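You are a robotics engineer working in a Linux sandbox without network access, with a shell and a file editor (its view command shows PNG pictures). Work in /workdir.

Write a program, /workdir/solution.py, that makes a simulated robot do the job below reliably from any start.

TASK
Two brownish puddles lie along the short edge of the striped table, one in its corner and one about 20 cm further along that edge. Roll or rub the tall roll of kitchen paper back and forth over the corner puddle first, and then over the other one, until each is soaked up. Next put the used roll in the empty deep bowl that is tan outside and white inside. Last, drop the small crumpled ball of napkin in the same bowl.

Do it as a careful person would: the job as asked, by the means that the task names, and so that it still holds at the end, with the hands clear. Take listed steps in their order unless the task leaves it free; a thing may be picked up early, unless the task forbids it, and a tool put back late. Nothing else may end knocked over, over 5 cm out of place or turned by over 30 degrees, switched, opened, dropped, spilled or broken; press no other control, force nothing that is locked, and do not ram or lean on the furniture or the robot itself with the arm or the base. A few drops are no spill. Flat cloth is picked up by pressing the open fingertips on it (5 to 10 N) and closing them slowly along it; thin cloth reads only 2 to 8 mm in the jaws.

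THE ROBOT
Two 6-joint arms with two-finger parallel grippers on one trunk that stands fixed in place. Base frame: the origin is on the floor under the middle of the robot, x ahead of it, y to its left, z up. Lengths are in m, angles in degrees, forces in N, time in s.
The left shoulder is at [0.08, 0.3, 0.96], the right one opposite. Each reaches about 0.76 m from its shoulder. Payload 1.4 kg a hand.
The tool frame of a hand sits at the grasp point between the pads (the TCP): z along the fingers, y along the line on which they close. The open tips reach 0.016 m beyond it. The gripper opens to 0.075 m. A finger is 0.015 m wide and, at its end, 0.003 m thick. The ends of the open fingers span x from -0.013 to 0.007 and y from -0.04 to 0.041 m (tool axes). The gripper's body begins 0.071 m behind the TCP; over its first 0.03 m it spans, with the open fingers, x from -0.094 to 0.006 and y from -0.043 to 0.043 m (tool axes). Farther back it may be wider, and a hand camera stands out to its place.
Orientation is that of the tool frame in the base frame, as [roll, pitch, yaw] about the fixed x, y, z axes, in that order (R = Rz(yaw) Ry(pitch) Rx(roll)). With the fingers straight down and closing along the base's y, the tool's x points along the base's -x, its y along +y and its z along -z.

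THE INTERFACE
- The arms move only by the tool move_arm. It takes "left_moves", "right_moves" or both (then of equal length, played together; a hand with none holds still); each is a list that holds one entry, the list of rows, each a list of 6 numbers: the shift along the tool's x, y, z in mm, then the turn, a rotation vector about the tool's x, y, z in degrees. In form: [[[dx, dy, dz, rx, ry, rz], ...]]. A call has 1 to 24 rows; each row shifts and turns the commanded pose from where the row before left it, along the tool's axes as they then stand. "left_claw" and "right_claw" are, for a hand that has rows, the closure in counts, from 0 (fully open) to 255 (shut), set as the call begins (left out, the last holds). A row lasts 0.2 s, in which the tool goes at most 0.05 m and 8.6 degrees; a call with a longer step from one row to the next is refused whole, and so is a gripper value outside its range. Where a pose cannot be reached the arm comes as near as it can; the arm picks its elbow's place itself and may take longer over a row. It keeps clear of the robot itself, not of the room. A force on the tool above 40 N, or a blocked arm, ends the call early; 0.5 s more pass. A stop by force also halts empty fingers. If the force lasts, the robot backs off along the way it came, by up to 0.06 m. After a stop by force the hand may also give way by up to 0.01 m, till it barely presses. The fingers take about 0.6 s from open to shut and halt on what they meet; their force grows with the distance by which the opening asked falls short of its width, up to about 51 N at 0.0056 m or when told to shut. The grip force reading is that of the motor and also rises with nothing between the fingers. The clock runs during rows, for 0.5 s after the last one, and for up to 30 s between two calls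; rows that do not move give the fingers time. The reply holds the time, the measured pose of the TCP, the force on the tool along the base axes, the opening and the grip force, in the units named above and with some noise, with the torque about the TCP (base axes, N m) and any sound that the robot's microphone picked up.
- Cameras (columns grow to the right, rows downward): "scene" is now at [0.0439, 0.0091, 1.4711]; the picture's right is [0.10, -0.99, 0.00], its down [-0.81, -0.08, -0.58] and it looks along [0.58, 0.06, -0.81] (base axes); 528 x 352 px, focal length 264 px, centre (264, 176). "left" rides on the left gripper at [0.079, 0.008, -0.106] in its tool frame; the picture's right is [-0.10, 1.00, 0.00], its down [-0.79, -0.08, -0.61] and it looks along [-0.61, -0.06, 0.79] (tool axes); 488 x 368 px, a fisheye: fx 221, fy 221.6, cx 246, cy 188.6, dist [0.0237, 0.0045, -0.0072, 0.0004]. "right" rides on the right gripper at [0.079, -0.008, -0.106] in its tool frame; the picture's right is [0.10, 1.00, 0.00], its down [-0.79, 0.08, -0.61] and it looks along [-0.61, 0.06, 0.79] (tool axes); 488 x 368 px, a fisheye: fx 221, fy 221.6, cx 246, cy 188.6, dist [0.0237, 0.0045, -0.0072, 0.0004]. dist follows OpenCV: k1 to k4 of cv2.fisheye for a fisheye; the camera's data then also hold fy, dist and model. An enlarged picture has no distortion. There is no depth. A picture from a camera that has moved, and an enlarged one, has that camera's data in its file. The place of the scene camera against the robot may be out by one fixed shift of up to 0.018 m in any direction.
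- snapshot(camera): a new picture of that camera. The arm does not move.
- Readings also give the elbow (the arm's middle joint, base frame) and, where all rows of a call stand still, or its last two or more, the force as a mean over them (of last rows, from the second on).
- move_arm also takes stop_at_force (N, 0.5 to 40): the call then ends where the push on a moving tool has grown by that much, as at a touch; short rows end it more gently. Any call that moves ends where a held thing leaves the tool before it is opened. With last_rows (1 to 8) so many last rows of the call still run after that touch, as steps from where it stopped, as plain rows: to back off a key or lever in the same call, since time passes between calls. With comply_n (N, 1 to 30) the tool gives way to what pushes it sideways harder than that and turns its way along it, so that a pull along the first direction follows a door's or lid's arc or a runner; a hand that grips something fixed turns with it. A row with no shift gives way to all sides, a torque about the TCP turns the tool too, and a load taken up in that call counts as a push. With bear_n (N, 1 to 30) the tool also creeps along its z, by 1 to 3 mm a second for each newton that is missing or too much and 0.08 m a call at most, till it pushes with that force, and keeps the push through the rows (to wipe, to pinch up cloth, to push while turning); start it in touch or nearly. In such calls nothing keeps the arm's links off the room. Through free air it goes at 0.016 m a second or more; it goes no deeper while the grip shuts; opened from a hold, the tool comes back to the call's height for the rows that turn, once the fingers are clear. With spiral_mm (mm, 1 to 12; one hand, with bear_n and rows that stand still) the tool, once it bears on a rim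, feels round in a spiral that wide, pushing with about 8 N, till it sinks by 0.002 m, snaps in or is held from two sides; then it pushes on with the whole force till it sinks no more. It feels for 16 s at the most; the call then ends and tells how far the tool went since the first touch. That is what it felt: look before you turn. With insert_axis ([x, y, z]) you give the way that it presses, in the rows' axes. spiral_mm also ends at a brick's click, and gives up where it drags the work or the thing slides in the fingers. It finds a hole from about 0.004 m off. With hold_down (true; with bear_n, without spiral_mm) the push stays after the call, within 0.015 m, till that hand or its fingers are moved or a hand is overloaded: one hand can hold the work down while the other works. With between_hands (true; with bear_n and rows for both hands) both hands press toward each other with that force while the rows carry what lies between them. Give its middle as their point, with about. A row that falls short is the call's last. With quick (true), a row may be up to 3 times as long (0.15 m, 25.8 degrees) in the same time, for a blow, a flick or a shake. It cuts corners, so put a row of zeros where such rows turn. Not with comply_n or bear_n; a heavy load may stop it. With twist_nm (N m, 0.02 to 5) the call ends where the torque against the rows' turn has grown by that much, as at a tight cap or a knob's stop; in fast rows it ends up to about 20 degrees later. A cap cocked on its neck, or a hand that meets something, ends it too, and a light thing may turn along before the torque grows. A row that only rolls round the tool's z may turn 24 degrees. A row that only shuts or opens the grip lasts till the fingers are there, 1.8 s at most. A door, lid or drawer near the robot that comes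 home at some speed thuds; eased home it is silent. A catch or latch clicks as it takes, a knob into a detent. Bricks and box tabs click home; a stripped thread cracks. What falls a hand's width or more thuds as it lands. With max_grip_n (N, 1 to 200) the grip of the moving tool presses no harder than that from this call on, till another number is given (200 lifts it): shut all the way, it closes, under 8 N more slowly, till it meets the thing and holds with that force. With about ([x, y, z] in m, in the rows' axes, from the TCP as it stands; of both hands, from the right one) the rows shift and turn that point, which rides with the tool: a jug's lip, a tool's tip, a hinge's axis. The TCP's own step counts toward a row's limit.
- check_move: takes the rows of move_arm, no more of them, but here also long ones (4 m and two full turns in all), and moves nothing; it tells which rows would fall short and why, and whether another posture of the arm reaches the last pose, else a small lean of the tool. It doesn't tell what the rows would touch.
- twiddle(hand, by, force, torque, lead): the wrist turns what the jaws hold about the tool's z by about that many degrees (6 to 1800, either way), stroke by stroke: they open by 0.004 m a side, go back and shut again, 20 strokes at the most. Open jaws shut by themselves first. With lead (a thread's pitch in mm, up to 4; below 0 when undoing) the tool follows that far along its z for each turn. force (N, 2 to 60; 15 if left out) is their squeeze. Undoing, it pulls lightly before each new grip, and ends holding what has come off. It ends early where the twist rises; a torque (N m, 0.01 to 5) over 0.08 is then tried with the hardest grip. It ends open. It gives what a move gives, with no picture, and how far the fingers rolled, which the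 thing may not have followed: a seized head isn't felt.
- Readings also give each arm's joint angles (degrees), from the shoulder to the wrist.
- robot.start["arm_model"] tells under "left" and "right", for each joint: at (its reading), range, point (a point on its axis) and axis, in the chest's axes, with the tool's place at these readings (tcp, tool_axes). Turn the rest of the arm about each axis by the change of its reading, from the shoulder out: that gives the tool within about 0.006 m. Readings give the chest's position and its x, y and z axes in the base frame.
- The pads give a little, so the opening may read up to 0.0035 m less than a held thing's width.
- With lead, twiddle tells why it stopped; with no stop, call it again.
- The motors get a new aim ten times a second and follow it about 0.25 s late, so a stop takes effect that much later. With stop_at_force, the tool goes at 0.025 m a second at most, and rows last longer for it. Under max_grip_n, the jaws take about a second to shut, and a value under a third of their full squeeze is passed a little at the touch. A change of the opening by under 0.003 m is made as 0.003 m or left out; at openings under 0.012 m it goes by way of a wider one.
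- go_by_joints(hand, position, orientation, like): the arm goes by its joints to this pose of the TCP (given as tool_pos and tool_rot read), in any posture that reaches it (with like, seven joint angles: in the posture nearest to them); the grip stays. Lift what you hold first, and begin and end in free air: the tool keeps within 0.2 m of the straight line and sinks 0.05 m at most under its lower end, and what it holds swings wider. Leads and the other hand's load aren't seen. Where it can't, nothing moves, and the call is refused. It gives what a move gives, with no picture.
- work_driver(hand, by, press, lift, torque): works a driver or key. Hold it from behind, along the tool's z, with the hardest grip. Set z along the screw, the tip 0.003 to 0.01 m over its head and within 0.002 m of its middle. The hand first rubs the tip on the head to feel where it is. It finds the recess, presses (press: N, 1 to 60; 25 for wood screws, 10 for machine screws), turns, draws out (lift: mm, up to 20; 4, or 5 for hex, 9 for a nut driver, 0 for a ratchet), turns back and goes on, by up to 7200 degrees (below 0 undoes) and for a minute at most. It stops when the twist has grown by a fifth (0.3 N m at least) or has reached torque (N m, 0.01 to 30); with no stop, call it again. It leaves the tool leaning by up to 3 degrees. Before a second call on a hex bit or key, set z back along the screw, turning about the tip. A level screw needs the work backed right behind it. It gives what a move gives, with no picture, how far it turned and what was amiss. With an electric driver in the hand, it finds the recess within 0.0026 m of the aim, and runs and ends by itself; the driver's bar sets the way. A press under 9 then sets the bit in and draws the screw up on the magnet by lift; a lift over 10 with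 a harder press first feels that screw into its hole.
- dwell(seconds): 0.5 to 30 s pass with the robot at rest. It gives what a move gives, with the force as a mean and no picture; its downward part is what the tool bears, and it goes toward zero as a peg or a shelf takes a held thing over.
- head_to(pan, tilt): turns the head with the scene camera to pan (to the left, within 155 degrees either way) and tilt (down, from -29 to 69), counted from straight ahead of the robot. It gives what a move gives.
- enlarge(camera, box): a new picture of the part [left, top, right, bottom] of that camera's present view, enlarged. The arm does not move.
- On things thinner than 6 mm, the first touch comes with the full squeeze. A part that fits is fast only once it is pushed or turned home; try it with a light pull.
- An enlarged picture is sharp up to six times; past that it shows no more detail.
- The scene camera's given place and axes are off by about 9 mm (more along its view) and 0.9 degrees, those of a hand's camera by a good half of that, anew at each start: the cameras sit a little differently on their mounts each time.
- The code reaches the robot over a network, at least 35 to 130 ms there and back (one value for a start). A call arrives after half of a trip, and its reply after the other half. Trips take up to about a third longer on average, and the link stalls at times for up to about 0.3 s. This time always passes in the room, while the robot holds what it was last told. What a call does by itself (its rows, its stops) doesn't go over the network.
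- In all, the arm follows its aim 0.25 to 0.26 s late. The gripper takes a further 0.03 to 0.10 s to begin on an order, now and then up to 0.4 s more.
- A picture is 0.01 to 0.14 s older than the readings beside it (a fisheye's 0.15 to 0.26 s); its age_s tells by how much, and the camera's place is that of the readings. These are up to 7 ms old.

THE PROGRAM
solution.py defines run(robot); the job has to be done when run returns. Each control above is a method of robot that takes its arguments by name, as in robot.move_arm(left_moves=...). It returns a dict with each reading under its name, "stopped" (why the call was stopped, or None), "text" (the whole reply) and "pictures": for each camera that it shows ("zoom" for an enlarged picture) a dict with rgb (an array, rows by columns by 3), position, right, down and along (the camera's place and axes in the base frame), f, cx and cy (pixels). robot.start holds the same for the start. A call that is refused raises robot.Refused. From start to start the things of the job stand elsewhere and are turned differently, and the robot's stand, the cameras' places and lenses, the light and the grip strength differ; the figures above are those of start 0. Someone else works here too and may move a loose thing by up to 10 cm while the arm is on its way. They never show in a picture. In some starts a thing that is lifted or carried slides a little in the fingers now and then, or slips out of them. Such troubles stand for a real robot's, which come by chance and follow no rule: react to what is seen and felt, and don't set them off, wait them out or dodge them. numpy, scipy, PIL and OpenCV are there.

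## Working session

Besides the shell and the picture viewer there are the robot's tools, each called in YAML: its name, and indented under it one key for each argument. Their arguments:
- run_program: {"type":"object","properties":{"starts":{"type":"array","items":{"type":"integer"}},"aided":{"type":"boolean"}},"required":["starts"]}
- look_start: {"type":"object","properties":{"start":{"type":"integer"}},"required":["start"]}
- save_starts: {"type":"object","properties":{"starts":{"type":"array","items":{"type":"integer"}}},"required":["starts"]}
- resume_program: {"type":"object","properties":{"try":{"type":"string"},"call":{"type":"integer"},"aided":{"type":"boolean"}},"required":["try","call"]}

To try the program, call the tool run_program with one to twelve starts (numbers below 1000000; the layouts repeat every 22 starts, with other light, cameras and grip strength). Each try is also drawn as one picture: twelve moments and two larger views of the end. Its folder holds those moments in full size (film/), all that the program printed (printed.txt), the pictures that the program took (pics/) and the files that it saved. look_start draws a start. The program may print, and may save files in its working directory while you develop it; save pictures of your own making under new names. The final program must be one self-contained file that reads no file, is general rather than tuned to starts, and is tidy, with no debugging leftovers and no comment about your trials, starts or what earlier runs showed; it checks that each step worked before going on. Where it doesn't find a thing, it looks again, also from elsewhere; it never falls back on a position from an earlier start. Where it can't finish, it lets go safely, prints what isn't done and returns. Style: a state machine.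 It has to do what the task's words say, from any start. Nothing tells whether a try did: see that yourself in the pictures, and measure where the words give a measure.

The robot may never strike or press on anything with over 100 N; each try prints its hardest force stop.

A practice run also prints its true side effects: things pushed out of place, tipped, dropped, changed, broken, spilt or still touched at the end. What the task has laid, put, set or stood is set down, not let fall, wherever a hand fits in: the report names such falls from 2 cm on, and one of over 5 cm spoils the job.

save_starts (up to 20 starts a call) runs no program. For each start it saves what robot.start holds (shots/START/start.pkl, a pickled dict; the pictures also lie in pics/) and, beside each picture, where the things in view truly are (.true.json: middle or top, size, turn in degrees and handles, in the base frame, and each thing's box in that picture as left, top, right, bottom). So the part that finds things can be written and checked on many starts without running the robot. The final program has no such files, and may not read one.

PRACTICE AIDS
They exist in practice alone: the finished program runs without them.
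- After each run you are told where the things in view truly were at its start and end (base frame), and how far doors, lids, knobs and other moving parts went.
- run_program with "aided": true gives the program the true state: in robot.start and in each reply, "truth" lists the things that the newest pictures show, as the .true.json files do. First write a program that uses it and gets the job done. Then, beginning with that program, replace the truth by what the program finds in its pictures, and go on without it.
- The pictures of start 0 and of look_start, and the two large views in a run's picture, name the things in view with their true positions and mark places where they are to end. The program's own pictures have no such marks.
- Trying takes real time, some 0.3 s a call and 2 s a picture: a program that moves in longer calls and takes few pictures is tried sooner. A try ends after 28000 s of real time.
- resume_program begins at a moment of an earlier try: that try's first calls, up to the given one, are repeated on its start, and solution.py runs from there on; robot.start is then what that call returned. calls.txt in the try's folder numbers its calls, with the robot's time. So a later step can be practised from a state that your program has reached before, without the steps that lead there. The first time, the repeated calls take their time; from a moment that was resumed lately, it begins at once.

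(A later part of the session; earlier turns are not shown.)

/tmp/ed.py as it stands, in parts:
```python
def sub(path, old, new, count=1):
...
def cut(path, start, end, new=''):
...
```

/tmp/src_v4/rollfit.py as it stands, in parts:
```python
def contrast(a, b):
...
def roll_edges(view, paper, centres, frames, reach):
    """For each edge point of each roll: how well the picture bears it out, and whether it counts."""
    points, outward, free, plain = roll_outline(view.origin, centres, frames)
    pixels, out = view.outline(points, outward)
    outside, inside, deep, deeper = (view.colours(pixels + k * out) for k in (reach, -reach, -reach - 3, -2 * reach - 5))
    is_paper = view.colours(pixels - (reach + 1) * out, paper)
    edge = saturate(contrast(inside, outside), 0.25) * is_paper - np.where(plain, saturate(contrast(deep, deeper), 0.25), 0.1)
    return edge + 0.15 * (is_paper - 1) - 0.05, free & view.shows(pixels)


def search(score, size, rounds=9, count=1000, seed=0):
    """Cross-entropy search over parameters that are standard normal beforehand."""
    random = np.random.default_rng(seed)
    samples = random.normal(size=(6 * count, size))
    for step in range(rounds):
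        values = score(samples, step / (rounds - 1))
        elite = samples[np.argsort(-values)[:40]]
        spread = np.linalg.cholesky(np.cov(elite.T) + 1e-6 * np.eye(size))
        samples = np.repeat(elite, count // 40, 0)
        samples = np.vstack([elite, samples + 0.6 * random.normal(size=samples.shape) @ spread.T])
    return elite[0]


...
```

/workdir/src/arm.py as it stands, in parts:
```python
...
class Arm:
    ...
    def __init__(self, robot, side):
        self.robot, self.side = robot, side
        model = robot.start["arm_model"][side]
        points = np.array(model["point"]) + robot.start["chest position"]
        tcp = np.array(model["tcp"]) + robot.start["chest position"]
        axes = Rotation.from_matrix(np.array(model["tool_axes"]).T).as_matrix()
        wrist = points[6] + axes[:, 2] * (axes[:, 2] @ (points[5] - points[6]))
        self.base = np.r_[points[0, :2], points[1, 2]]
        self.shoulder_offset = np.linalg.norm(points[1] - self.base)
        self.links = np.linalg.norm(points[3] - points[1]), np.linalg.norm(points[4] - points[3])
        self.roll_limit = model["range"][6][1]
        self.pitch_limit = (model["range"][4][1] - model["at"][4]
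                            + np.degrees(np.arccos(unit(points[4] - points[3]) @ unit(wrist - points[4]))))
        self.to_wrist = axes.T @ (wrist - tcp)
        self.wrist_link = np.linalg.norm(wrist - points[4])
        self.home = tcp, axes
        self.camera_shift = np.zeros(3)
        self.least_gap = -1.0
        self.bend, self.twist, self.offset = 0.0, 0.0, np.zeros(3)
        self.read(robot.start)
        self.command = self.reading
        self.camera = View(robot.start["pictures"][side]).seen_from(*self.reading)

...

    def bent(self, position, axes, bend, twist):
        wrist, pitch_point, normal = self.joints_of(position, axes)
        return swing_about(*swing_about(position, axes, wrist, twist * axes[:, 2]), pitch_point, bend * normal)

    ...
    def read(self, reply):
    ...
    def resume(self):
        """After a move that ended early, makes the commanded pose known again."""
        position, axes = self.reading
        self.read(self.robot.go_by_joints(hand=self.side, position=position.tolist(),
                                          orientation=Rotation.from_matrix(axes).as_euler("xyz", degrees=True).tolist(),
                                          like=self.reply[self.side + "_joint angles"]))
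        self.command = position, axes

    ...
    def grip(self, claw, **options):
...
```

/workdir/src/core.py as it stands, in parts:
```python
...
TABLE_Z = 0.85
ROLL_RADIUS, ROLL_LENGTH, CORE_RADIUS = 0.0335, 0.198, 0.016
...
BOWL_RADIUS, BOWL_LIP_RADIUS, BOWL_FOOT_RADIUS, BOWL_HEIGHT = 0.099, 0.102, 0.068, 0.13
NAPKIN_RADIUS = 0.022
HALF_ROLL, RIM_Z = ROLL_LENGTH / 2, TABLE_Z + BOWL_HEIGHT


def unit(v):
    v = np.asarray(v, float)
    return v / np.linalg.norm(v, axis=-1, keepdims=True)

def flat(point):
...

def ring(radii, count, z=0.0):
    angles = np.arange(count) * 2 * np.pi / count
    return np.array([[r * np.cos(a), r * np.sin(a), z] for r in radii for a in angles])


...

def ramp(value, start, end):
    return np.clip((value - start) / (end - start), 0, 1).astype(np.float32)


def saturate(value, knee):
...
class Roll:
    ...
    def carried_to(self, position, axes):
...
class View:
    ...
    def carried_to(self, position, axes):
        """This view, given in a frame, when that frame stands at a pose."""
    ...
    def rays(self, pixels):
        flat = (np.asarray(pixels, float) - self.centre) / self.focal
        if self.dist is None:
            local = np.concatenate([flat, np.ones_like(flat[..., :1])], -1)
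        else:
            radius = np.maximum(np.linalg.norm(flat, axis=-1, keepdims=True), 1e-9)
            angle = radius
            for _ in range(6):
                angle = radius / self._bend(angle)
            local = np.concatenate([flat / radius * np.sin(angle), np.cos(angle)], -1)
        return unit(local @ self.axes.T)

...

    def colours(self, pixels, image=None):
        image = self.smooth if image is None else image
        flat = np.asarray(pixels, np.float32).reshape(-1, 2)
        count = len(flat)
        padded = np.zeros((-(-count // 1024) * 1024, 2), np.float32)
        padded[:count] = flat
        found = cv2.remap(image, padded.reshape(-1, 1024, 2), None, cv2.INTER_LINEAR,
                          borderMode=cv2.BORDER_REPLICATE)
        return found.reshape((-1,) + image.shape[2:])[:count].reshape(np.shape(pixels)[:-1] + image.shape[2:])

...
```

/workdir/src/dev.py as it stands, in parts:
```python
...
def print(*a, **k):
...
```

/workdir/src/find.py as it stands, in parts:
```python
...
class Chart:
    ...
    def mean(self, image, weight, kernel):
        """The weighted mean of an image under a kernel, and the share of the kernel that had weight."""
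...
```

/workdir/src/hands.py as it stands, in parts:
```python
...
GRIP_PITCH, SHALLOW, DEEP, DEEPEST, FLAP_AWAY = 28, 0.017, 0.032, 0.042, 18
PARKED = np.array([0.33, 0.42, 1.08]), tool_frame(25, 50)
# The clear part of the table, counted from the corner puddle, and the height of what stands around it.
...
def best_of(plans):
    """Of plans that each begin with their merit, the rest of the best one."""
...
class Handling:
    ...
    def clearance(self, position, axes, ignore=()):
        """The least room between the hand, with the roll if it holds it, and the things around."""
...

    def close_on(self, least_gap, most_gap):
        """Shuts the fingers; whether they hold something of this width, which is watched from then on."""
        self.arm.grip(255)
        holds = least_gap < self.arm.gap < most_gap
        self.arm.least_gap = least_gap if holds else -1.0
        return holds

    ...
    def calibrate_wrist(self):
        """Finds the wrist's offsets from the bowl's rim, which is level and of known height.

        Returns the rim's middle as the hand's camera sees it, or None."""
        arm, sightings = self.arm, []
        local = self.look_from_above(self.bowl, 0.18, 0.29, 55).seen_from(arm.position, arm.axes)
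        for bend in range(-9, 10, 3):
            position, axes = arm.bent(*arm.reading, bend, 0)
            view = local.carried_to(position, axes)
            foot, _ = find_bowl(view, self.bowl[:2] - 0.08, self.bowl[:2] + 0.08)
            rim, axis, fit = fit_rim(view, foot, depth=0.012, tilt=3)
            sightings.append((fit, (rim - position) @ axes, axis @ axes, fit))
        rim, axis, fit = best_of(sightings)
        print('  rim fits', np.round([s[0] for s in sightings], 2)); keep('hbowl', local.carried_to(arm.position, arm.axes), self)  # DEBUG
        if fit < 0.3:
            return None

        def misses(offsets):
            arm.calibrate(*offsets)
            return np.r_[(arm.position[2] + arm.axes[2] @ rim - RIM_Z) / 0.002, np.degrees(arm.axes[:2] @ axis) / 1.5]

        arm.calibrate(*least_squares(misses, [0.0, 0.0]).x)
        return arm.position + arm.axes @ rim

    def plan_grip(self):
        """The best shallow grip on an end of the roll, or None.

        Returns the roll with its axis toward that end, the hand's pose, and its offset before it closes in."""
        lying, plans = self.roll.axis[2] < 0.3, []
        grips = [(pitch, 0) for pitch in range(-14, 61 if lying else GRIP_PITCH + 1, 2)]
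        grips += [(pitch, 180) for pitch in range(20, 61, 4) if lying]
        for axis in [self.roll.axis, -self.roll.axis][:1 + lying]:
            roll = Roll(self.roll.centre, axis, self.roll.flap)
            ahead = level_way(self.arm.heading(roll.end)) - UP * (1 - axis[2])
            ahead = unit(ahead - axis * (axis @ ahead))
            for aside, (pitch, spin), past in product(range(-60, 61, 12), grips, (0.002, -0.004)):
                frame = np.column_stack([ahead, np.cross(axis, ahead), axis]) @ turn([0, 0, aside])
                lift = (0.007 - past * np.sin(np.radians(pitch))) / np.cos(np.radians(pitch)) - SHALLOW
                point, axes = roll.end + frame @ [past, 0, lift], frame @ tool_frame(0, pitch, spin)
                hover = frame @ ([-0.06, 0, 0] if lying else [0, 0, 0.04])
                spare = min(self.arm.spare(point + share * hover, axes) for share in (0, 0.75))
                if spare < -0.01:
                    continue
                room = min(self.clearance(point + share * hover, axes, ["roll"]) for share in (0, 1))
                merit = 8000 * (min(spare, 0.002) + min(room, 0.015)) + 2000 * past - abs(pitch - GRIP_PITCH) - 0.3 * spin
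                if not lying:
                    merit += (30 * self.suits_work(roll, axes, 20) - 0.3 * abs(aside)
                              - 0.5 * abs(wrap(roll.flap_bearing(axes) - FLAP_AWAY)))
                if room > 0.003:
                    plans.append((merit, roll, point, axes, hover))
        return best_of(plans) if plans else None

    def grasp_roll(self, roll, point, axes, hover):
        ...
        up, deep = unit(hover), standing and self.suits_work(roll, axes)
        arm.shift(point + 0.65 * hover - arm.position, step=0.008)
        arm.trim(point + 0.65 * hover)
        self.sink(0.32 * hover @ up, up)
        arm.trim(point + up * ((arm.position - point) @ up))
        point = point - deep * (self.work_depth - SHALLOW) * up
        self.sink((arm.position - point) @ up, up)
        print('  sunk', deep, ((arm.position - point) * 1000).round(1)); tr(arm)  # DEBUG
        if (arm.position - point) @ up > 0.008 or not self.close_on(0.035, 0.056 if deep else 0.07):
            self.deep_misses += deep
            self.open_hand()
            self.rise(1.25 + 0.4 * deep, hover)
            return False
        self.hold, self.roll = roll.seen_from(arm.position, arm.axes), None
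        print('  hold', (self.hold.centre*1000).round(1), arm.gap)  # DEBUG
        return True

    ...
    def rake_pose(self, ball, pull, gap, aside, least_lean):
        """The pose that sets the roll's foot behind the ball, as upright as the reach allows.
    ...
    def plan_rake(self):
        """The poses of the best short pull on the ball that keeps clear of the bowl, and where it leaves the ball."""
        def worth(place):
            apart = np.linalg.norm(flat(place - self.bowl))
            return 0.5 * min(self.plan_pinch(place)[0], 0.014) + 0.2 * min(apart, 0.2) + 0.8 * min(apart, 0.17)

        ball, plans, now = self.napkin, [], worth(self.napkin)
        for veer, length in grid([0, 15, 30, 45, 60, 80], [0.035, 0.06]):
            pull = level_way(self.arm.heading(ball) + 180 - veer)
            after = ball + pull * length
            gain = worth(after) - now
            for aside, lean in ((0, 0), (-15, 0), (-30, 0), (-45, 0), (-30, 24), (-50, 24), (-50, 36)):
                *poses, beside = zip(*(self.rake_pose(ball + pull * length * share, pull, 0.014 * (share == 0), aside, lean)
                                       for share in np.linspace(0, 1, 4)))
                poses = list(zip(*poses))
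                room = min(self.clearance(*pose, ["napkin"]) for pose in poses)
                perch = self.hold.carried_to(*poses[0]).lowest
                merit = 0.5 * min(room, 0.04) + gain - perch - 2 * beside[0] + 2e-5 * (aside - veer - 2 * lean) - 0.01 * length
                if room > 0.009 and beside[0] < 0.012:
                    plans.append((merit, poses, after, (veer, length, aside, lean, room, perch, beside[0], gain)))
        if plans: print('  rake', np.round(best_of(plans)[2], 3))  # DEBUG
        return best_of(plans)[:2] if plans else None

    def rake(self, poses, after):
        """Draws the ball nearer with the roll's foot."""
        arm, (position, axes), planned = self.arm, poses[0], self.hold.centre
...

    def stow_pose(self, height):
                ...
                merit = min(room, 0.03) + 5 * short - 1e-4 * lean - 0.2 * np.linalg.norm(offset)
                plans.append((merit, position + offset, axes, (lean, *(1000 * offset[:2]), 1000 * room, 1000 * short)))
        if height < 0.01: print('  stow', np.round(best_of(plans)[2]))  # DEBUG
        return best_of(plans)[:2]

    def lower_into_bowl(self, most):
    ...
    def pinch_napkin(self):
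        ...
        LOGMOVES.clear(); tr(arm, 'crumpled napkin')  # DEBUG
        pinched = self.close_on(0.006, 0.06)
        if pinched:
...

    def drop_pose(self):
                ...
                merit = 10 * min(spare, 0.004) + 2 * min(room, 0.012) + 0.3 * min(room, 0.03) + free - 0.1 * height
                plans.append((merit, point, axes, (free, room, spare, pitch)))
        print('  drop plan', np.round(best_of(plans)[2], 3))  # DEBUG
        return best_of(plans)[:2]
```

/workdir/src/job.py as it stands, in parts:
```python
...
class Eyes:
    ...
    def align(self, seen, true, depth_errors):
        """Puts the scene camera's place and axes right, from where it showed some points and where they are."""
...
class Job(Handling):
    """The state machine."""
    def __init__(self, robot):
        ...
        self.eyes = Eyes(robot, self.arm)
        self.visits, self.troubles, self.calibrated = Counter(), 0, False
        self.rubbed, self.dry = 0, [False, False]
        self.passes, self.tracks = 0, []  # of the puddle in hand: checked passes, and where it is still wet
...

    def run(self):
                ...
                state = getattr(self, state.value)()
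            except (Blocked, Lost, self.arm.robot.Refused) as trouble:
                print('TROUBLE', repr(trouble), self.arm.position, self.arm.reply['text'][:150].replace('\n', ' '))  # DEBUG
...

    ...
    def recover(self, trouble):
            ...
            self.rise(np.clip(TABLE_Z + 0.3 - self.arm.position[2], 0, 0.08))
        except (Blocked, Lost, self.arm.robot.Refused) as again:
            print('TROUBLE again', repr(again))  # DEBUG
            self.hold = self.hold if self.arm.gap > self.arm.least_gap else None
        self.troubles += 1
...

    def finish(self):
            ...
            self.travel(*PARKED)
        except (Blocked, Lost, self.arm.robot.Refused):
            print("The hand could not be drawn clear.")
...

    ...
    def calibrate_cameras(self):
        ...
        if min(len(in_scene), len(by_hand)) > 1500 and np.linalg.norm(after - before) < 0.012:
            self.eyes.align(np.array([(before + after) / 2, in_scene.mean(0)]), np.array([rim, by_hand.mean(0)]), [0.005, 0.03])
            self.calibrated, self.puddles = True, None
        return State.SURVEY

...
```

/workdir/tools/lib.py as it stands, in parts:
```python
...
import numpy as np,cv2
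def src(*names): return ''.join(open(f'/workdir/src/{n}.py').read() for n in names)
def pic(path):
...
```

```bash
cd /workdir && ls runs | tail -15; ls runs/031_start83 | head -20; tail -75 runs/031_start83/calls.txt | cut -c1-220; tail -45 runs/031_start83/log.txt | cut -c1-200
```

```text
030_start144
030_start149
030_start153
031_start120
031_start155
031_start159
031_start167
031_start168
031_start169
031_start170
031_start172
031_start173
031_start35
031_start67
031_start83
calls.txt
film
film.png
log.txt
pics
printed.txt
solution.py
v001_survey.pkl
v002_roll.pkl
v003_spud.pkl
v004_hbowl.pkl
v005_hpud.pkl
v006_survey.pkl
v007_roll.pkl
v008_nap.pkl
v009_napz.pkl
v010_near.pkl
v011_near.pkl
v012_side.pkl
v013_hold.pkl
165 200.1 s move_arm
166 201.5 s move_arm
167 203.1 s move_arm
168 204.3 s move_arm
169 205.4 s move_arm
170 206.2 s move_arm
171 207.0 s move_arm
172 207.8 s move_arm
173 208.6 s move_arm
174 209.4 s move_arm
175 211.0 s move_arm
176 212.9 s move_arm
177 217.3 s move_arm
178 217.4 s enlarge
179 217.8 s enlarge
180 218.7 s move_arm
181 218.8 s enlarge
182 218.9 s enlarge
183 219.2 s enlarge
184 219.5 s enlarge
185 225.0 s move_arm
186 225.8 s move_arm
187 225.9 s snapshot
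188 226.4 s enlarge
189 228.1 s move_arm
190 228.9 s move_arm
191 229.7 s move_arm
192 230.9 s move_arm
193 231.7 s move_arm
194 232.5 s move_arm
195 233.3 s move_arm
196 235.0 s move_arm
197 235.8 s go_by_joints
198 237.8 s move_arm
199 239.9 s move_arm
200 245.1 s move_arm
201 245.2 s enlarge
202 245.3 s enlarge
203 245.5 s enlarge
204 245.9 s enlarge
205 251.0 s move_arm
206 251.8 s move_arm
207 251.9 s snapshot
208 252.4 s enlarge
209 254.1 s move_arm
210 254.9 s move_arm
211 255.7 s move_arm
212 256.5 s move_arm
213 257.3 s move_arm
214 258.5 s move_arm
215 259.3 s move_arm
216 260.1 s move_arm
217 261.0 s move_arm
218 261.8 s move_arm
219 262.6 s move_arm
220 263.5 s move_arm
221 264.3 s move_arm
222 265.1 s move_arm
223 266.7 s move_arm
224 268.7 s move_arm
225 272.0 s move_arm
226 272.8 s move_arm
227 272.9 s enlarge
228 274.9 s move_arm
229 276.5 s move_arm
230 281.9 s move_arm
231 282.9 s move_arm
232 283.0 s enlarge
233 283.2 s enlarge
234 283.4 s enlarge
235 288.5 s move_arm
236 289.3 s move_arm
237 289.4 s snapshot
238 291.2 s move_arm
239 295.6 s move_arm
  pinch 0.013 [ 0.616 -0.055  0.872] [ 0.615 -0.417 -0.669]
  napkin? [ 0.627 -0.055  0.87 ] 0.74 err [ 8. -2.]
  napkin! [ 0.628 -0.057  0.87 ] 0.88 err [ 9. -4.]
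      mv settle at [-2.  0. 46.] aim [-14.  -4.  85.] pitch 42 [ 0.004 46.882 76.998]
      mv settle at [ 4.  1. 40.] aim [-0. -0. 40.] pitch 41 [ 0.007 53.405 76.998]
      mv trim at [ 2.  1. 40.] aim [ 4.  0. 36.] pitch 42 [ 0.004 52.698 76.996]
      mv pinch_napkin at [ 2.  1. 19.] aim [ 2. -1. 35.] pitch 43 [ 0.004 52.049 76.806]
      mv sink at [ 1.  1. 10.] aim [ 2. -1. 17.] pitch 43 [ 0.009 56.256 76.806]
      mv sink at [1. 0. 6.] aim [ 2. -1. 13.] pitch 43 [ 0.01  57.125 76.806]
      mv sink at [1. 0. 1.] aim [ 2. -1.  9.] pitch 43 [ 0.011 57.974 76.806]
     true napkin [0.619, -0.053, 0.87] tilt 0 in hand [ 6.1 -1.7 -1.7]
     ~ 235 napkin moved [627. -58. 870.] -> [579. -18. 870.] tilt 0 gap 0.0
TROUBLE Blocked('stopped in row 3 (left hand): the held thing left the tool; the commanded pose is now the measured one') [ 0.625 -0.055  0.871] time_s: 235.0 left_tool_pos: [0.6169, -0.0678, 0.8975] 
TAKE_NAPKIN 240
  see bowl [ 0.543 -0.232  0.85 ] 0.81 err [ 3. -2.]
  napkin? [ 0.582 -0.018  0.87 ] 0.92 err [3. 0.]
  napkin! [ 0.58  -0.017  0.87 ] 0.97 err [1. 1.]
  pinch 0.015 [ 0.576 -0.014  0.872] [ 0.492 -0.321 -0.809]
  napkin? [ 0.584 -0.02   0.87 ] 0.93 err [ 5. -2.]
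  napkin! [ 0.586 -0.022  0.87 ] 0.89 err [ 7. -4.]
      mv settle at [-2.  1. 34.] aim [-16.   1.  85.] pitch 51 [ 0.004 31.473 76.998]
      mv settle at [-3.  1. 34.] aim [ 0.  0. 40.] pitch 51 [ 0.025 48.847 76.998]
      mv trim at [ 0.  1. 35.] aim [-2. -0. 43.] pitch 50 [ 0.026 48.794 76.998]
      mv trim at [ 5.  0. 39.] aim [ 3. -1. 46.] pitch 49 [ 0.026 50.199 76.653]
      mv trim at [ 3. -0. 38.] aim [ 6. -2. 47.] pitch 49 [ 0.026 50.926 76.152]
      mv pinch_napkin at [ 2. -0. 18.] aim [ 3. -3. 46.] pitch 50 [ 0.026 50.226 76.057]
      mv sink at [ 2. -0. 15.] aim [ 3. -3. 28.] pitch 49 [ 0.032 54.1   76.057]
      mv sink at [ 2. -1. 11.] aim [ 3. -3. 24.] pitch 49 [ 0.033 54.928 76.057]
      mv sink at [ 3. -0. 10.] aim [ 3. -3. 20.] pitch 49 [ 0.035 55.744 76.057]
      mv sink at [ 2. -1.  7.] aim [ 3. -3. 16.] pitch 49 [ 0.036 56.55  76.057]
      mv sink at [ 2. -1.  4.] aim [ 3. -3. 12.] pitch 49 [ 0.037 57.346 76.057]
      mv sink at [ 3. -0.  1.] aim [ 3. -3.  8.] pitch 49 [ 0.038 58.132 76.057]
      mv trim at [ 1. -2.  0.] aim [ 3. -3.  4.] pitch 49 [ 0.039 58.909 76.057]
      mv trim at [ 1. -0. -0.] aim [ 1. -2.  2.] pitch 49 [ 0.039 58.273 76.197]
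     true napkin [0.579, -0.018, 0.87] tilt 0 in hand [ 4.2 -0.1 -1.6]
DROP_NAPKIN 269
  drop plan [0.036 0.019 0.048 0.   ]
  see bowl [ 0.543 -0.232  0.85 ] 0.79 err [ 3. -2.]
  drop [0.028 0.053 0.233]
     true napkin [0.566, -0.178, 1.081] tilt 49 in hand [ 2.  -3.1 -3.7]
  changed 0.2244098037481308 nap at [0.    0.055 0.024]
  see bowl [ 0.543 -0.232  0.85 ] 0.8 err [ 3. -2.]
  napkin? [ 0.672 -0.07   0.87 ] 0.19 err [129. 107.]
  lookout [ 0.469 -0.018  1.11 ] [ 0.358 -0.624 -0.695] 167 45 33
  napkin? [ 0.667 -0.067  0.87 ] 0.06 err [124. 110.]
```

```bash
cd /workdir && cp solution.py /tmp/solution_031.py && cp -r src /tmp/src_v5 && cat > solution.py <<'EOF'
import numpy as np
def nap(r):
    t = {t['name']: t for t in r.get('truth', [])}.get('crumpled napkin')
    return t and (np.round(t['centre'], 3).tolist(), t.get('tilt'), t.get('yaw'))
def show(tag, r):
    print(tag, r['time_s'], r['left_tool_pos'], r['left_finger_gap'], r['left_finger_force'], r['stopped'], nap(r))
def run(robot):
    show('start', robot.start)
    z = [0.0] * 6
    r = robot.move_arm(left_moves=[[z] * 4], left_claw=255, max_grip_n=10)
    show('grip', r)
    r = robot.move_arm(left_moves=[[z] * 2])
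    show('wait', r)
    r = robot.move_arm(left_moves=[[[8, 0, -8, 0, 0, 0]] * 7])
    show('lift', r)
    r = robot.move_arm(left_moves=[[z] * 2], max_grip_n=200)
    show('full', r)
    r = robot.move_arm(left_moves=[[z] * 2], left_claw=255)
    show('full', r)
EOF
grep -n "napkin\|TROUBLE\|pinch" runs/026_start48/log.txt | tail -30 | cut -c1-200
```

```text
91:  napkin! [0.627 0.029 0.87 ] 0.85 err [ 1. -5.]
115:  napkin? [0.627 0.03  0.87 ] 0.84 err [ 1. -4.]
116:  napkin! [0.626 0.03  0.87 ] 0.86 err [ 0. -4.]
117:  pinch 0.019 [0.622 0.032 0.872] [ 0.671 -0.319 -0.669]
118:  napkin? [0.629 0.033 0.87 ] 0.67 err [ 3. -1.]
119:  napkin! [0.626 0.035 0.87 ] 0.86 err [0. 1.]
120:     true napkin [0.626, 0.034, 0.87] tilt 0 in hand [-3.5 -1.9  7.2]
121:     ~ 281 napkin moved [626.  34. 870.] -> [678.   2. 870.] tilt 0 gap 0.0
124:  napkin? [0.678 0.001 0.87 ] 0.68 err [-0. -1.]
125:  napkin! [0.677 0.003 0.87 ] 0.77 err [-1.  1.]
126:  pinch -0.03 [0.673 0.005 0.872] [ 0.67  -0.321 -0.669]
131:  napkin? [0.673 0.001 0.87 ] 0.73 err [-5. -1.]
132:  napkin! [0.677 0.003 0.87 ] 0.8 err [-1.  1.]
149:  napkin? [ 0.673 -0.001  0.87 ] 0.72 err [-5. -3.]
150:  napkin! [0.678 0.002 0.87 ] 0.81 err [-0. -0.]
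164:  napkin? [0.678 0.001 0.87 ] 0.68 err [-0. -1.]
165:  napkin! [0.677 0.003 0.87 ] 0.76 err [-1.  1.]
169:     ~ 399 napkin moved [678.   2. 870.] -> [659.  20. 870.] tilt 0 gap 0.0496
170:     ~ 402 napkin moved [659.  20. 870.] -> [639.  40. 870.] tilt 0 gap 0.0496
183:  napkin? [0.632 0.045 0.87 ] 0.82 err [ 0. -0.]
184:  napkin! [0.632 0.039 0.87 ] 0.87 err [ 0. -6.]
197:  napkin? [0.631 0.038 0.87 ] 0.81 err [-1. -7.]
198:  napkin! [0.632 0.039 0.87 ] 0.79 err [ 0. -6.]
215:  napkin? [0.632 0.04  0.87 ] 0.83 err [-0. -5.]
216:  napkin! [0.632 0.04  0.87 ] 0.79 err [ 0. -5.]
217:  pinch 0.019 [0.628 0.042 0.872] [ 0.677 -0.306 -0.669]
218:  napkin? [0.635 0.046 0.87 ] 0.74 err [3. 1.]
219:  napkin! [0.635 0.045 0.87 ] 0.9 err [ 3. -0.]
220:     true napkin [0.632, 0.045, 0.87] tilt 0 in hand [-0.8 -1.2  2.2]
225:     true napkin [0.588, -0.098, 1.08] tilt 34 in hand [-2.5 -1.6  0.4]
```

resume_program:
  try: "031_start83"
  call: 195
  aided: true

```text
start 83: the program ran to its end; ended at 242 s after 5 calls; force stops 0; side effects: napkin wad is still touched; picture: runs/032_start83/film.png
truly, at the start (base frame, m): kitchen roll middle [0.709, -0.011, 0.949], turned 28.0 degrees; enamel bowl middle [0.54, -0.23, 0.915], turned -90.0 degrees; crumpled napkin middle [0.692, -0.106, 0.87], turned -149.0 degrees; dough crate middle [0.625, -0.495, 0.896], turned -86.0 degrees; dough crate lid middle [0.625, -0.495, 0.945], turned -86.0 degrees; striped cloth middle [0.628, -0.49, 0.946], its own corners [[0.397, -0.337, 0.933], [0.433, -0.67, 0.925], [0.843, -0.639, 0.928], [0.814, -0.323, 0.908]], 92% lying open
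truly, at the end (base frame, m): kitchen roll middle [0.521, -0.226, 0.953], turned 30.0 degrees; enamel bowl middle [0.54, -0.23, 0.915], turned -90.0 degrees; crumpled napkin middle [0.564, -0.016, 0.873], turned -166.0 degrees; dough crate middle [0.625, -0.495, 0.896], turned -86.0 degrees; dough crate lid middle [0.625, -0.495, 0.945], turned -86.0 degrees; striped cloth middle [0.628, -0.49, 0.946], its own corners [[0.397, -0.337, 0.933], [0.433, -0.67, 0.925], [0.843, -0.639, 0.928], [0.814, -0.323, 0.908]], 92% lying open; red storage box latch middle [0.973, 0.087, 0.996], turned to -0.0 degrees (shut 0.0, open 80.0)
truly, parts that move: red storage box latch turns from 0 (shut) to 80 (open) degrees: -0 at the start, -0 to -0 on the way, -0 at the end; red storage box lid turns from 0 (shut) to 110 (open) degrees: -0 at the start, -0 to -0 on the way, -0 at the end
start 233.3 [0.6165, -0.0677, 0.8996] 0.0746 0.1 None ([0.619, -0.053, 0.87], 0, -138.0)
grip 236.5 [0.6176, -0.069, 0.9039] 0.0394 5.2 None ([0.618, -0.054, 0.874], 2, -139.0)
wait 238.1 [0.6171, -0.0685, 0.902] 0.037 8.2 None ([0.618, -0.053, 0.872], 2, -139.0)
lift 240.1 [0.5588, -0.028, 0.8959] 0.0321 12.9 None ([0.564, -0.016, 0.872], 25, -165.0)
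full 241.1 [0.5584, -0.0279, 0.8962] 0.0244 50.8 None ([0.564, -0.016, 0.873], 23, -166.0)
full 242.1 [0.5584, -0.0279, 0.896] 0.0244 50.7 None ([0.564, -0.016, 0.873], 23, -166.0)
```

```bash
cd /workdir && awk '$2>272 && $2<286' runs/026_start48/calls.txt; cat > solution.py <<'EOF'
import numpy as np
from scipy.spatial.transform import Rotation
def nap(r):
    t = {t['name']: t for t in r.get('truth', [])}.get('crumpled napkin')
    return t and (np.round(t['centre'], 3).tolist(), t.get('tilt'), t.get('yaw'))
def show(tag, r):
    print(tag, r['time_s'], r['left_tool_pos'], r['left_finger_gap'], r['left_finger_force'], r['stopped'], nap(r))
def run(robot):
    show('start', robot.start)
    z = [0.0] * 6
    r = robot.move_arm(left_moves=[[z] * 4], left_claw=255, max_grip_n=12)
    show('grip', r)
    up = Rotation.from_euler('xyz', r['left_tool_rot'], degrees=True).as_matrix()[2] * 12
    r = robot.move_arm(left_moves=[[list(up) + [0, 0, 0]] * 7])
    show('lift', r)
    r = robot.move_arm(left_moves=[[list(-up) + [0, 0, 0]] * 6])
    show('down', r)
    r = robot.move_arm(left_moves=[[z] * 4], left_claw=0, max_grip_n=200)
    show('open', r)
EOF
```

```text
242 272.5 s move_arm
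243 273.7 s move_arm
244 274.5 s move_arm
245 275.3 s move_arm
246 276.1 s move_arm
247 276.9 s move_arm
248 277.6 s move_arm
249 278.4 s move_arm
250 279.2 s move_arm
251 281.0 s move_arm
252 282.8 s move_arm
253 285.0 s move_arm
```

resume_program:
  try: "026_start48"
  call: 250
  aided: true

```text
start 48: the program ran to its end; ended at 289 s after 4 calls; force stops 0; side effects: none; picture: runs/033_start48/film.png
truly, at the start (base frame, m): kitchen roll middle [0.581, 0.142, 0.949], turned 99.0 degrees; enamel bowl middle [0.54, -0.13, 0.915], turned -90.0 degrees; crumpled napkin middle [0.626, 0.034, 0.87], turned 95.0 degrees; dough crate middle [0.625, -0.395, 0.896], turned -86.0 degrees; dough crate lid middle [0.625, -0.395, 0.945], turned -86.0 degrees; striped cloth middle [0.628, -0.39, 0.946], its own corners [[0.397, -0.237, 0.933], [0.433, -0.57, 0.925], [0.843, -0.539, 0.928], [0.814, -0.223, 0.907]], 92% lying open
truly, at the end (base frame, m): kitchen roll middle [0.527, -0.121, 0.953], turned 54.0 degrees; enamel bowl middle [0.54, -0.13, 0.915], turned -90.0 degrees; crumpled napkin middle [0.633, 0.028, 0.87], turned 123.0 degrees; dough crate middle [0.625, -0.395, 0.896], turned -86.0 degrees; dough crate lid middle [0.625, -0.395, 0.945], turned -86.0 degrees; striped cloth middle [0.628, -0.39, 0.946], its own corners [[0.397, -0.237, 0.933], [0.433, -0.57, 0.925], [0.843, -0.539, 0.928], [0.814, -0.223, 0.907]], 92% lying open; red storage box latch middle [0.973, 0.187, 0.996], turned to -0.0 degrees (shut 0.0, open 80.0); wrapped bread middle [0.934, -0.267, 0.894], turned -138.0 degrees; plastic bowl middle [0.94, -0.273, 0.894], turned -90.0 degrees
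truly, parts that move: red storage box latch turns from 0 (shut) to 80 (open) degrees: -0 at the start, -0 to -0 on the way, -0 at the end
start 279.2 [0.621, 0.04, 0.8692] 0.075 0.0 None ([0.626, 0.034, 0.87], 0, 95.0)
grip 283.2 [0.6204, 0.0388, 0.8665] 0.03 9.2 None ([0.632, 0.029, 0.87], 1, 123.0)
lift 285.2 [0.6184, 0.0406, 0.9319] 0.0297 7.6 None ([0.63, 0.03, 0.934], 2, 123.0)
down 287.0 [0.6213, 0.0397, 0.8818] 0.0297 7.6 None ([0.633, 0.028, 0.885], 1, 123.0)
open 288.8 [0.6212, 0.0399, 0.8794] 0.075 0.1 None ([0.633, 0.028, 0.87], 0, 123.0)
```

```bash
cd /workdir && cat /tmp/ed.py && python3 - <<'EOF'
import sys; sys.path.insert(0, '/tmp')
from ed import sub, cut
core, arm, rollfit, find, napkin, hands, job = (f'/workdir/src/{n}.py' for n in 'core arm rollfit find napkin hands job'.split())

def prepend(path, text):
    s = open(path).read().lstrip('\n')
    open(path, 'w').write(text + s)

prepend(core, '''"""Soaks up two puddles with a roll of kitchen paper, then puts the roll and a crumpled napkin in a bowl.

The left arm does the work, led by the state machine in Job. It takes the roll by its upper end and rubs its foot
over each puddle till the scene camera shows the place dry. A napkin that lies out of the fingers' reach is drawn
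nearer with the roll before that is set down in the bowl. Lengths are in metres and angles in degrees.
"""
''')
sub(core, 'HALF_ROLL, RIM_Z = ROLL_LENGTH / 2, TABLE_Z + BOWL_HEIGHT\n\n\n',
    'HALF_ROLL, RIM_Z = ROLL_LENGTH / 2, TABLE_Z + BOWL_HEIGHT\n\n\n# ---- Geometry and cameras ----\n\n')
sub(core, '''        flat = (np.asarray(pixels, float) - self.centre) / self.focal
        if self.dist is None:
            local = np.concatenate([flat, np.ones_like(flat[..., :1])], -1)
        else:
            radius = np.maximum(np.linalg.norm(flat, axis=-1, keepdims=True), 1e-9)''',
'''        plane = (np.asarray(pixels, float) - self.centre) / self.focal
        if self.dist is None:
            local = np.concatenate([plane, np.ones_like(plane[..., :1])], -1)
        else:
            radius = np.maximum(np.linalg.norm(plane, axis=-1, keepdims=True), 1e-9)''')
sub(core, 'np.concatenate([flat / radius * np.sin(angle)', 'np.concatenate([plane / radius * np.sin(angle)')
sub(core, '''        flat = np.asarray(pixels, np.float32).reshape(-1, 2)
        count = len(flat)
        padded = np.zeros((-(-count // 1024) * 1024, 2), np.float32)
        padded[:count] = flat
''', '''        listed = np.asarray(pixels, np.float32).reshape(-1, 2)
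        count = len(listed)
        padded = np.zeros((-(-count // 1024) * 1024, 2), np.float32)
        padded[:count] = listed
''')
sub(core, '''    def colours(self, pixels, image=None):
''', '''    def colours(self, pixels, image=None):
        """The values of the picture, or of an image of its size, at these pixels."""
''')
sub(core, '''def ring(radii, count, z=0.0):
''', '''def ring(radii, count, z=0.0):
    """Points on level circles about the z axis."""
''')
sub(core, '''def ramp(value, start, end):
''', '''def ramp(value, start, end):
    """0 at start, 1 at end, and no less or more beyond them."""
''')

prepend(arm, '\n\n# ---- The arm ----\n\n# Balls that cover the hand: middle in the tool frame, and radius.\n')
sub(arm, '''        position, axes = self.reading
        self.read(self.robot.go_by_joints(hand=self.side, position=position.tolist(),
                                          orientation=Rotation.from_matrix(axes).as_euler("xyz", degrees=True).tolist(),
                                          like=self.reply[self.side + "_joint angles"]))
''', '''        position, axes = self.reading
        self.read(self.robot.go_by_joints(hand=self.side, position=position.tolist(),
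                                          orientation=list(self.reply[self.side + "_tool_rot"]),
                                          like=self.reply[self.side + "_joint angles"]))
''')
sub(arm, '''    def bent(self, position, axes, bend, twist):
''', '''    def bent(self, position, axes, bend, twist):
        """A pose after the wrist has pitched by bend and rolled by twist."""
''')
sub(arm, '''        self.least_gap = -1.0
''', '''        self.least_gap = -1.0  # fingers that come closer than this have lost what they held
''')

prepend(rollfit, '\n\n# ---- Fitting the roll to a picture ----\n\n')
sub(rollfit, '''    outside, inside, deep, deeper = (view.colours(pixels + k * out) for k in (reach, -reach, -reach - 3, -2 * reach - 5))
    is_paper = view.colours(pixels - (reach + 1) * out, paper)
    edge = saturate(contrast(inside, outside), 0.25) * is_paper - np.where(plain, saturate(contrast(deep, deeper), 0.25), 0.1)
''', '''    steps = reach, -reach, -reach - 3, -2 * reach - 5
    outside, inside, deep, deeper = (view.colours(pixels + step * out) for step in steps)
    is_paper = view.colours(pixels - (reach + 1) * out, paper)
    uneven = np.where(plain, saturate(contrast(deep, deeper), 0.25), 0.1)
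    edge = saturate(contrast(inside, outside), 0.25) * is_paper - uneven
''')
sub(rollfit, '''def search(score, size, rounds=9, count=1000, seed=0):
    """Cross-entropy search over parameters that are standard normal beforehand."""
    random = np.random.default_rng(seed)
''', '''def search(score, size, rounds=9, count=1000):
    """Cross-entropy search over parameters that are standard normal beforehand."""
    random = np.random.default_rng(0)
''')

prepend(find, '\n\n# ---- Finding things in pictures ----\n\n')

prepend(hands, '\n\n# ---- Moves among the things ----\n\n')
sub(hands, '''PARKED = np.array''', '''FULL_GRIP, GENTLE_GRIP = 200, 12  # newtons; a hard squeeze would shoot the ball out of the fingers
PARKED = np.array''')
sub(hands, '''    def close_on(self, least_gap, most_gap):
        """Shuts the fingers; whether they hold something of this width, which is watched from then on."""
        self.arm.grip(255)
''', '''    def close_on(self, least_gap, most_gap, force):
        """Shuts the fingers; whether they hold something of this width, which is watched from then on."""
        self.arm.grip(255, max_grip_n=force)
''')
sub(hands, 'self.close_on(0.035, 0.056 if deep else 0.07)', 'self.close_on(0.035, 0.056 if deep else 0.07, FULL_GRIP)')
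sub(hands, 'self.close_on(0.006, 0.06)', 'self.close_on(0.006, 0.06, GENTLE_GRIP)')
sub(hands, '''            sightings.append((fit, (rim - position) @ axes, axis @ axes, fit))
        rim, axis, fit = best_of(sightings)
''', '''            sightings.append((fit, (rim - position) @ axes, axis @ axes))
        fit, rim, axis = max(sightings, key=lambda sighting: sighting[0])
''')
sub(hands, '''                merit = 8000 * (min(spare, 0.002) + min(room, 0.015)) + 2000 * past - abs(pitch - GRIP_PITCH) - 0.3 * spin
''', '''                merit = (8000 * (min(spare, 0.002) + min(room, 0.015)) + 2000 * past
                         - abs(pitch - GRIP_PITCH) - 0.3 * spin)
''')
cut(hands, '''            for aside, lean in ((0, 0), (-15, 0)''', '''    def rake(self, poses, after):''',
'''            for aside, lean in ((0, 0), (-15, 0), (-30, 0), (-45, 0), (-30, 24), (-50, 24), (-50, 36)):
                *first, beside = self.rake_pose(ball, pull, 0.014, aside, lean)
                poses = [first] + [self.rake_pose(ball + pull * length * third / 3, pull, 0.0, aside, lean)[:2]
                                   for third in (1, 2, 3)]
                room = min(self.clearance(*pose, ["napkin"]) for pose in poses)
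                perch = self.hold.carried_to(*first).lowest
                merit = (0.5 * min(room, 0.04) + gain - perch - 2 * beside
                         + 2e-5 * (aside - veer - 2 * lean) - 0.01 * length)
                if room > 0.009 and beside < 0.012:
                    plans.append((merit, poses, after))
        if plans: print('  rake', (best_of(plans)[1] - ball).round(3))  # DEBUG
        return best_of(plans) if plans else None

''')
sub(hands, '''                plans.append((merit, position + offset, axes, (lean, *(1000 * offset[:2]), 1000 * room, 1000 * short)))
        if height < 0.01: print('  stow', np.round(best_of(plans)[2]))  # DEBUG
        return best_of(plans)[:2]
''', '''                plans.append((merit, position + offset, axes))
        return best_of(plans)
''')
sub(hands, '''                plans.append((merit, point, axes, (free, room, spare, pitch)))
        print('  drop plan', np.round(best_of(plans)[2], 3))  # DEBUG
        return best_of(plans)[:2]
''', '''                plans.append((merit, point, axes))
        return best_of(plans)
''')

prepend(job, '\n\n# ---- The job ----\n\n')
sub(job, '''            self.eyes.align(np.array([(before + after) / 2, in_scene.mean(0)]), np.array([rim, by_hand.mean(0)]), [0.005, 0.03])
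''', '''            seen = np.array([(before + after) / 2, in_scene.mean(0)])
            self.eyes.align(seen, np.array([rim, by_hand.mean(0)]), [0.005, 0.03])
''')
sub(job, '''        self.visits, self.troubles, self.calibrated = Counter(), 0, False
''', '''        self.mishaps = Blocked, Lost, ValueError, robot.Refused  # a ValueError: a fit or plan had no solution
        self.visits, self.troubles, self.calibrated = Counter(), 0, False
''')
sub(job, 'except (Blocked, Lost, self.arm.robot.Refused) as trouble:', 'except self.mishaps as trouble:')
sub(job, '''        except (Blocked, Lost, self.arm.robot.Refused) as again:
            print('TROUBLE again', repr(again))  # DEBUG
''', '''        except self.mishaps:
            print('TROUBLE again')  # DEBUG
''')
sub(job, 'except (Blocked, Lost, self.arm.robot.Refused):', 'except self.mishaps:')
EOF
cat > tools/final.sh <<'EOF'
#!/bin/bash
cd /workdir/src; cat core.py arm.py rollfit.py find.py napkin.py hands.py job.py | grep -v '# DEBUG$' > /workdir/solution.py
cd /workdir; python3 -m py_compile solution.py; python3 -m pyflakes solution.py 2>/dev/null; awk 'length > 120 {print FILENAME": "FNR": "length}' solution.py; grep -n 'print\|DEBUG\|truth\|open(' solution.py; wc -l solution.py
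EOF
chmod +x tools/final.sh; tools/final.sh; python3 -m pyflakes --version; python3 -m pycodestyle --version
```

```text
def sub(path, old, new, count=1):
    s=open(path).read(); assert old in s, (path, old[:60]); open(path,'w').write(s.replace(old,new,count))
def cut(path, start, end, new=''):
    s=open(path).read(); i=s.index(start); j=s.index(end,i) if end else len(s); open(path,'w').write(s[:i]+new+s[j:])
1496:            print("The hand could not be drawn clear.")
1503:                print("Not done:", step)
1831 solution.py
python3.13: No module named pyflakes
python3.13: No module named pycodestyle
```

```bash
cd /workdir && cat > tools/lint.py <<'EOF'
import ast, sys, builtins, symtable, re
src = open('/workdir/solution.py').read(); tree = ast.parse(src)
loads = {}
for n in ast.walk(tree):
    if isinstance(n, ast.Name) and isinstance(n.ctx, ast.Load): loads[n.id] = loads.get(n.id, 0) + 1
    if isinstance(n, ast.Attribute) and isinstance(n.ctx, ast.Load): loads['.' + n.attr] = loads.get('.' + n.attr, 0) + 1
    if isinstance(n, ast.Constant) and isinstance(n.value, str): loads['.' + n.value] = loads.get('.' + n.value, 0) + 1
top = symtable.symtable(src, 's', 'exec')
names = {s.get_name() for s in top.get_symbols() if s.is_assigned() or s.is_imported() or s.is_namespace()}
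for n in names:
    if n not in loads and n != 'run': print('unused global', n)
def walk(t):
    for s in t.get_symbols():
        if s.is_global() and s.is_referenced() and s.get_name() not in names and not hasattr(builtins, s.get_name()): print('undefined', t.get_name(), s.get_name())
        if t.get_type() == 'function' and s.is_local() and s.get_name() in names: print('shadows', t.get_name(), s.get_name())
    for c in t.get_children(): walk(c)
walk(top)
for n in ast.walk(tree):
    if isinstance(n, ast.ClassDef):
        for f in n.body:
            if isinstance(f, ast.FunctionDef) and not f.name.startswith('__') and '.' + f.name not in loads: print('unused method', n.name, f.name)
    if isinstance(n, ast.Attribute) and isinstance(n.ctx, ast.Store) and '.' + n.attr not in loads: print('unused attr', n.attr)
    if isinstance(n, ast.FunctionDef):
        st = {x.id for x in ast.walk(n) if isinstance(x, ast.Name) and isinstance(x.ctx, ast.Store)} | {a.arg for a in n.args.args}
        ld = {x.id for x in ast.walk(n) if isinstance(x, ast.Name) and isinstance(x.ctx, ast.Load)}
        for v in st - ld - {'_', 'self'}: print('unused local', n.name, v)
EOF
python3 tools/lint.py; grep -n '#' solution.py | cut -c1-170
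```

```text
29:# ---- Geometry and cameras ----
258:# ---- The arm ----
260:# Balls that cover the hand: middle in the tool frame, and radius.
299:        self.least_gap = -1.0  # fingers that come closer than this have lost what they held
471:# ---- Fitting the roll to a picture ----
664:# ---- Finding things in pictures ----
805:    tint = chart.brown + 0.2 * chart.log[..., 0]  # the same in the light as in the arm's shadow
882:# ---- Moves among the things ----
884:# A shallow grip on the roll's end stays short of its flap. A deep one needs the flap to point away from the hand.
886:FULL_GRIP, GENTLE_GRIP = 200, 12  # newtons; a hard squeeze would shoot the ball out of the fingers
888:# The clear part of the table, counted from the corner puddle, and the height of what stands around it.
922:        self.roll = None  # the roll while it is out of the hand
923:        self.hold = None  # the roll while it is held, in the tool frame
924:        self.roll_sighting = None  # the scene camera's last view of the roll, with the roll as it fits that
1332:# ---- The job ----
1335:BALL_LOW, BALL_HIGH = np.array([-0.075, -0.375]), np.array([0.35, 0.04])  # counted from the corner puddle
1433:STRAY_SPOTS = (0, 25, 250, 250, 250)  # wet square millimetres that count as dry, pass by pass
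1434:SIDE_ON = -40  # the hand's turn at which the scene camera sees the held roll from the side
1443:        self.mishaps = Blocked, Lost, ValueError, robot.Refused  # a ValueError: a fit or plan had no solution
1446:        self.passes, self.tracks = 0, []  # of the puddle in hand: checked passes, and where it is still wet
1448:        self.misses = []  # places where the ball seemed to lie and did not
1449:        self.bowl_before = None  # the bowl's place and a picture of it, from before the ball is taken
```

```bash
cd /workdir && cp solution.py /tmp/final_v1.py
```

```text
(no output)
```

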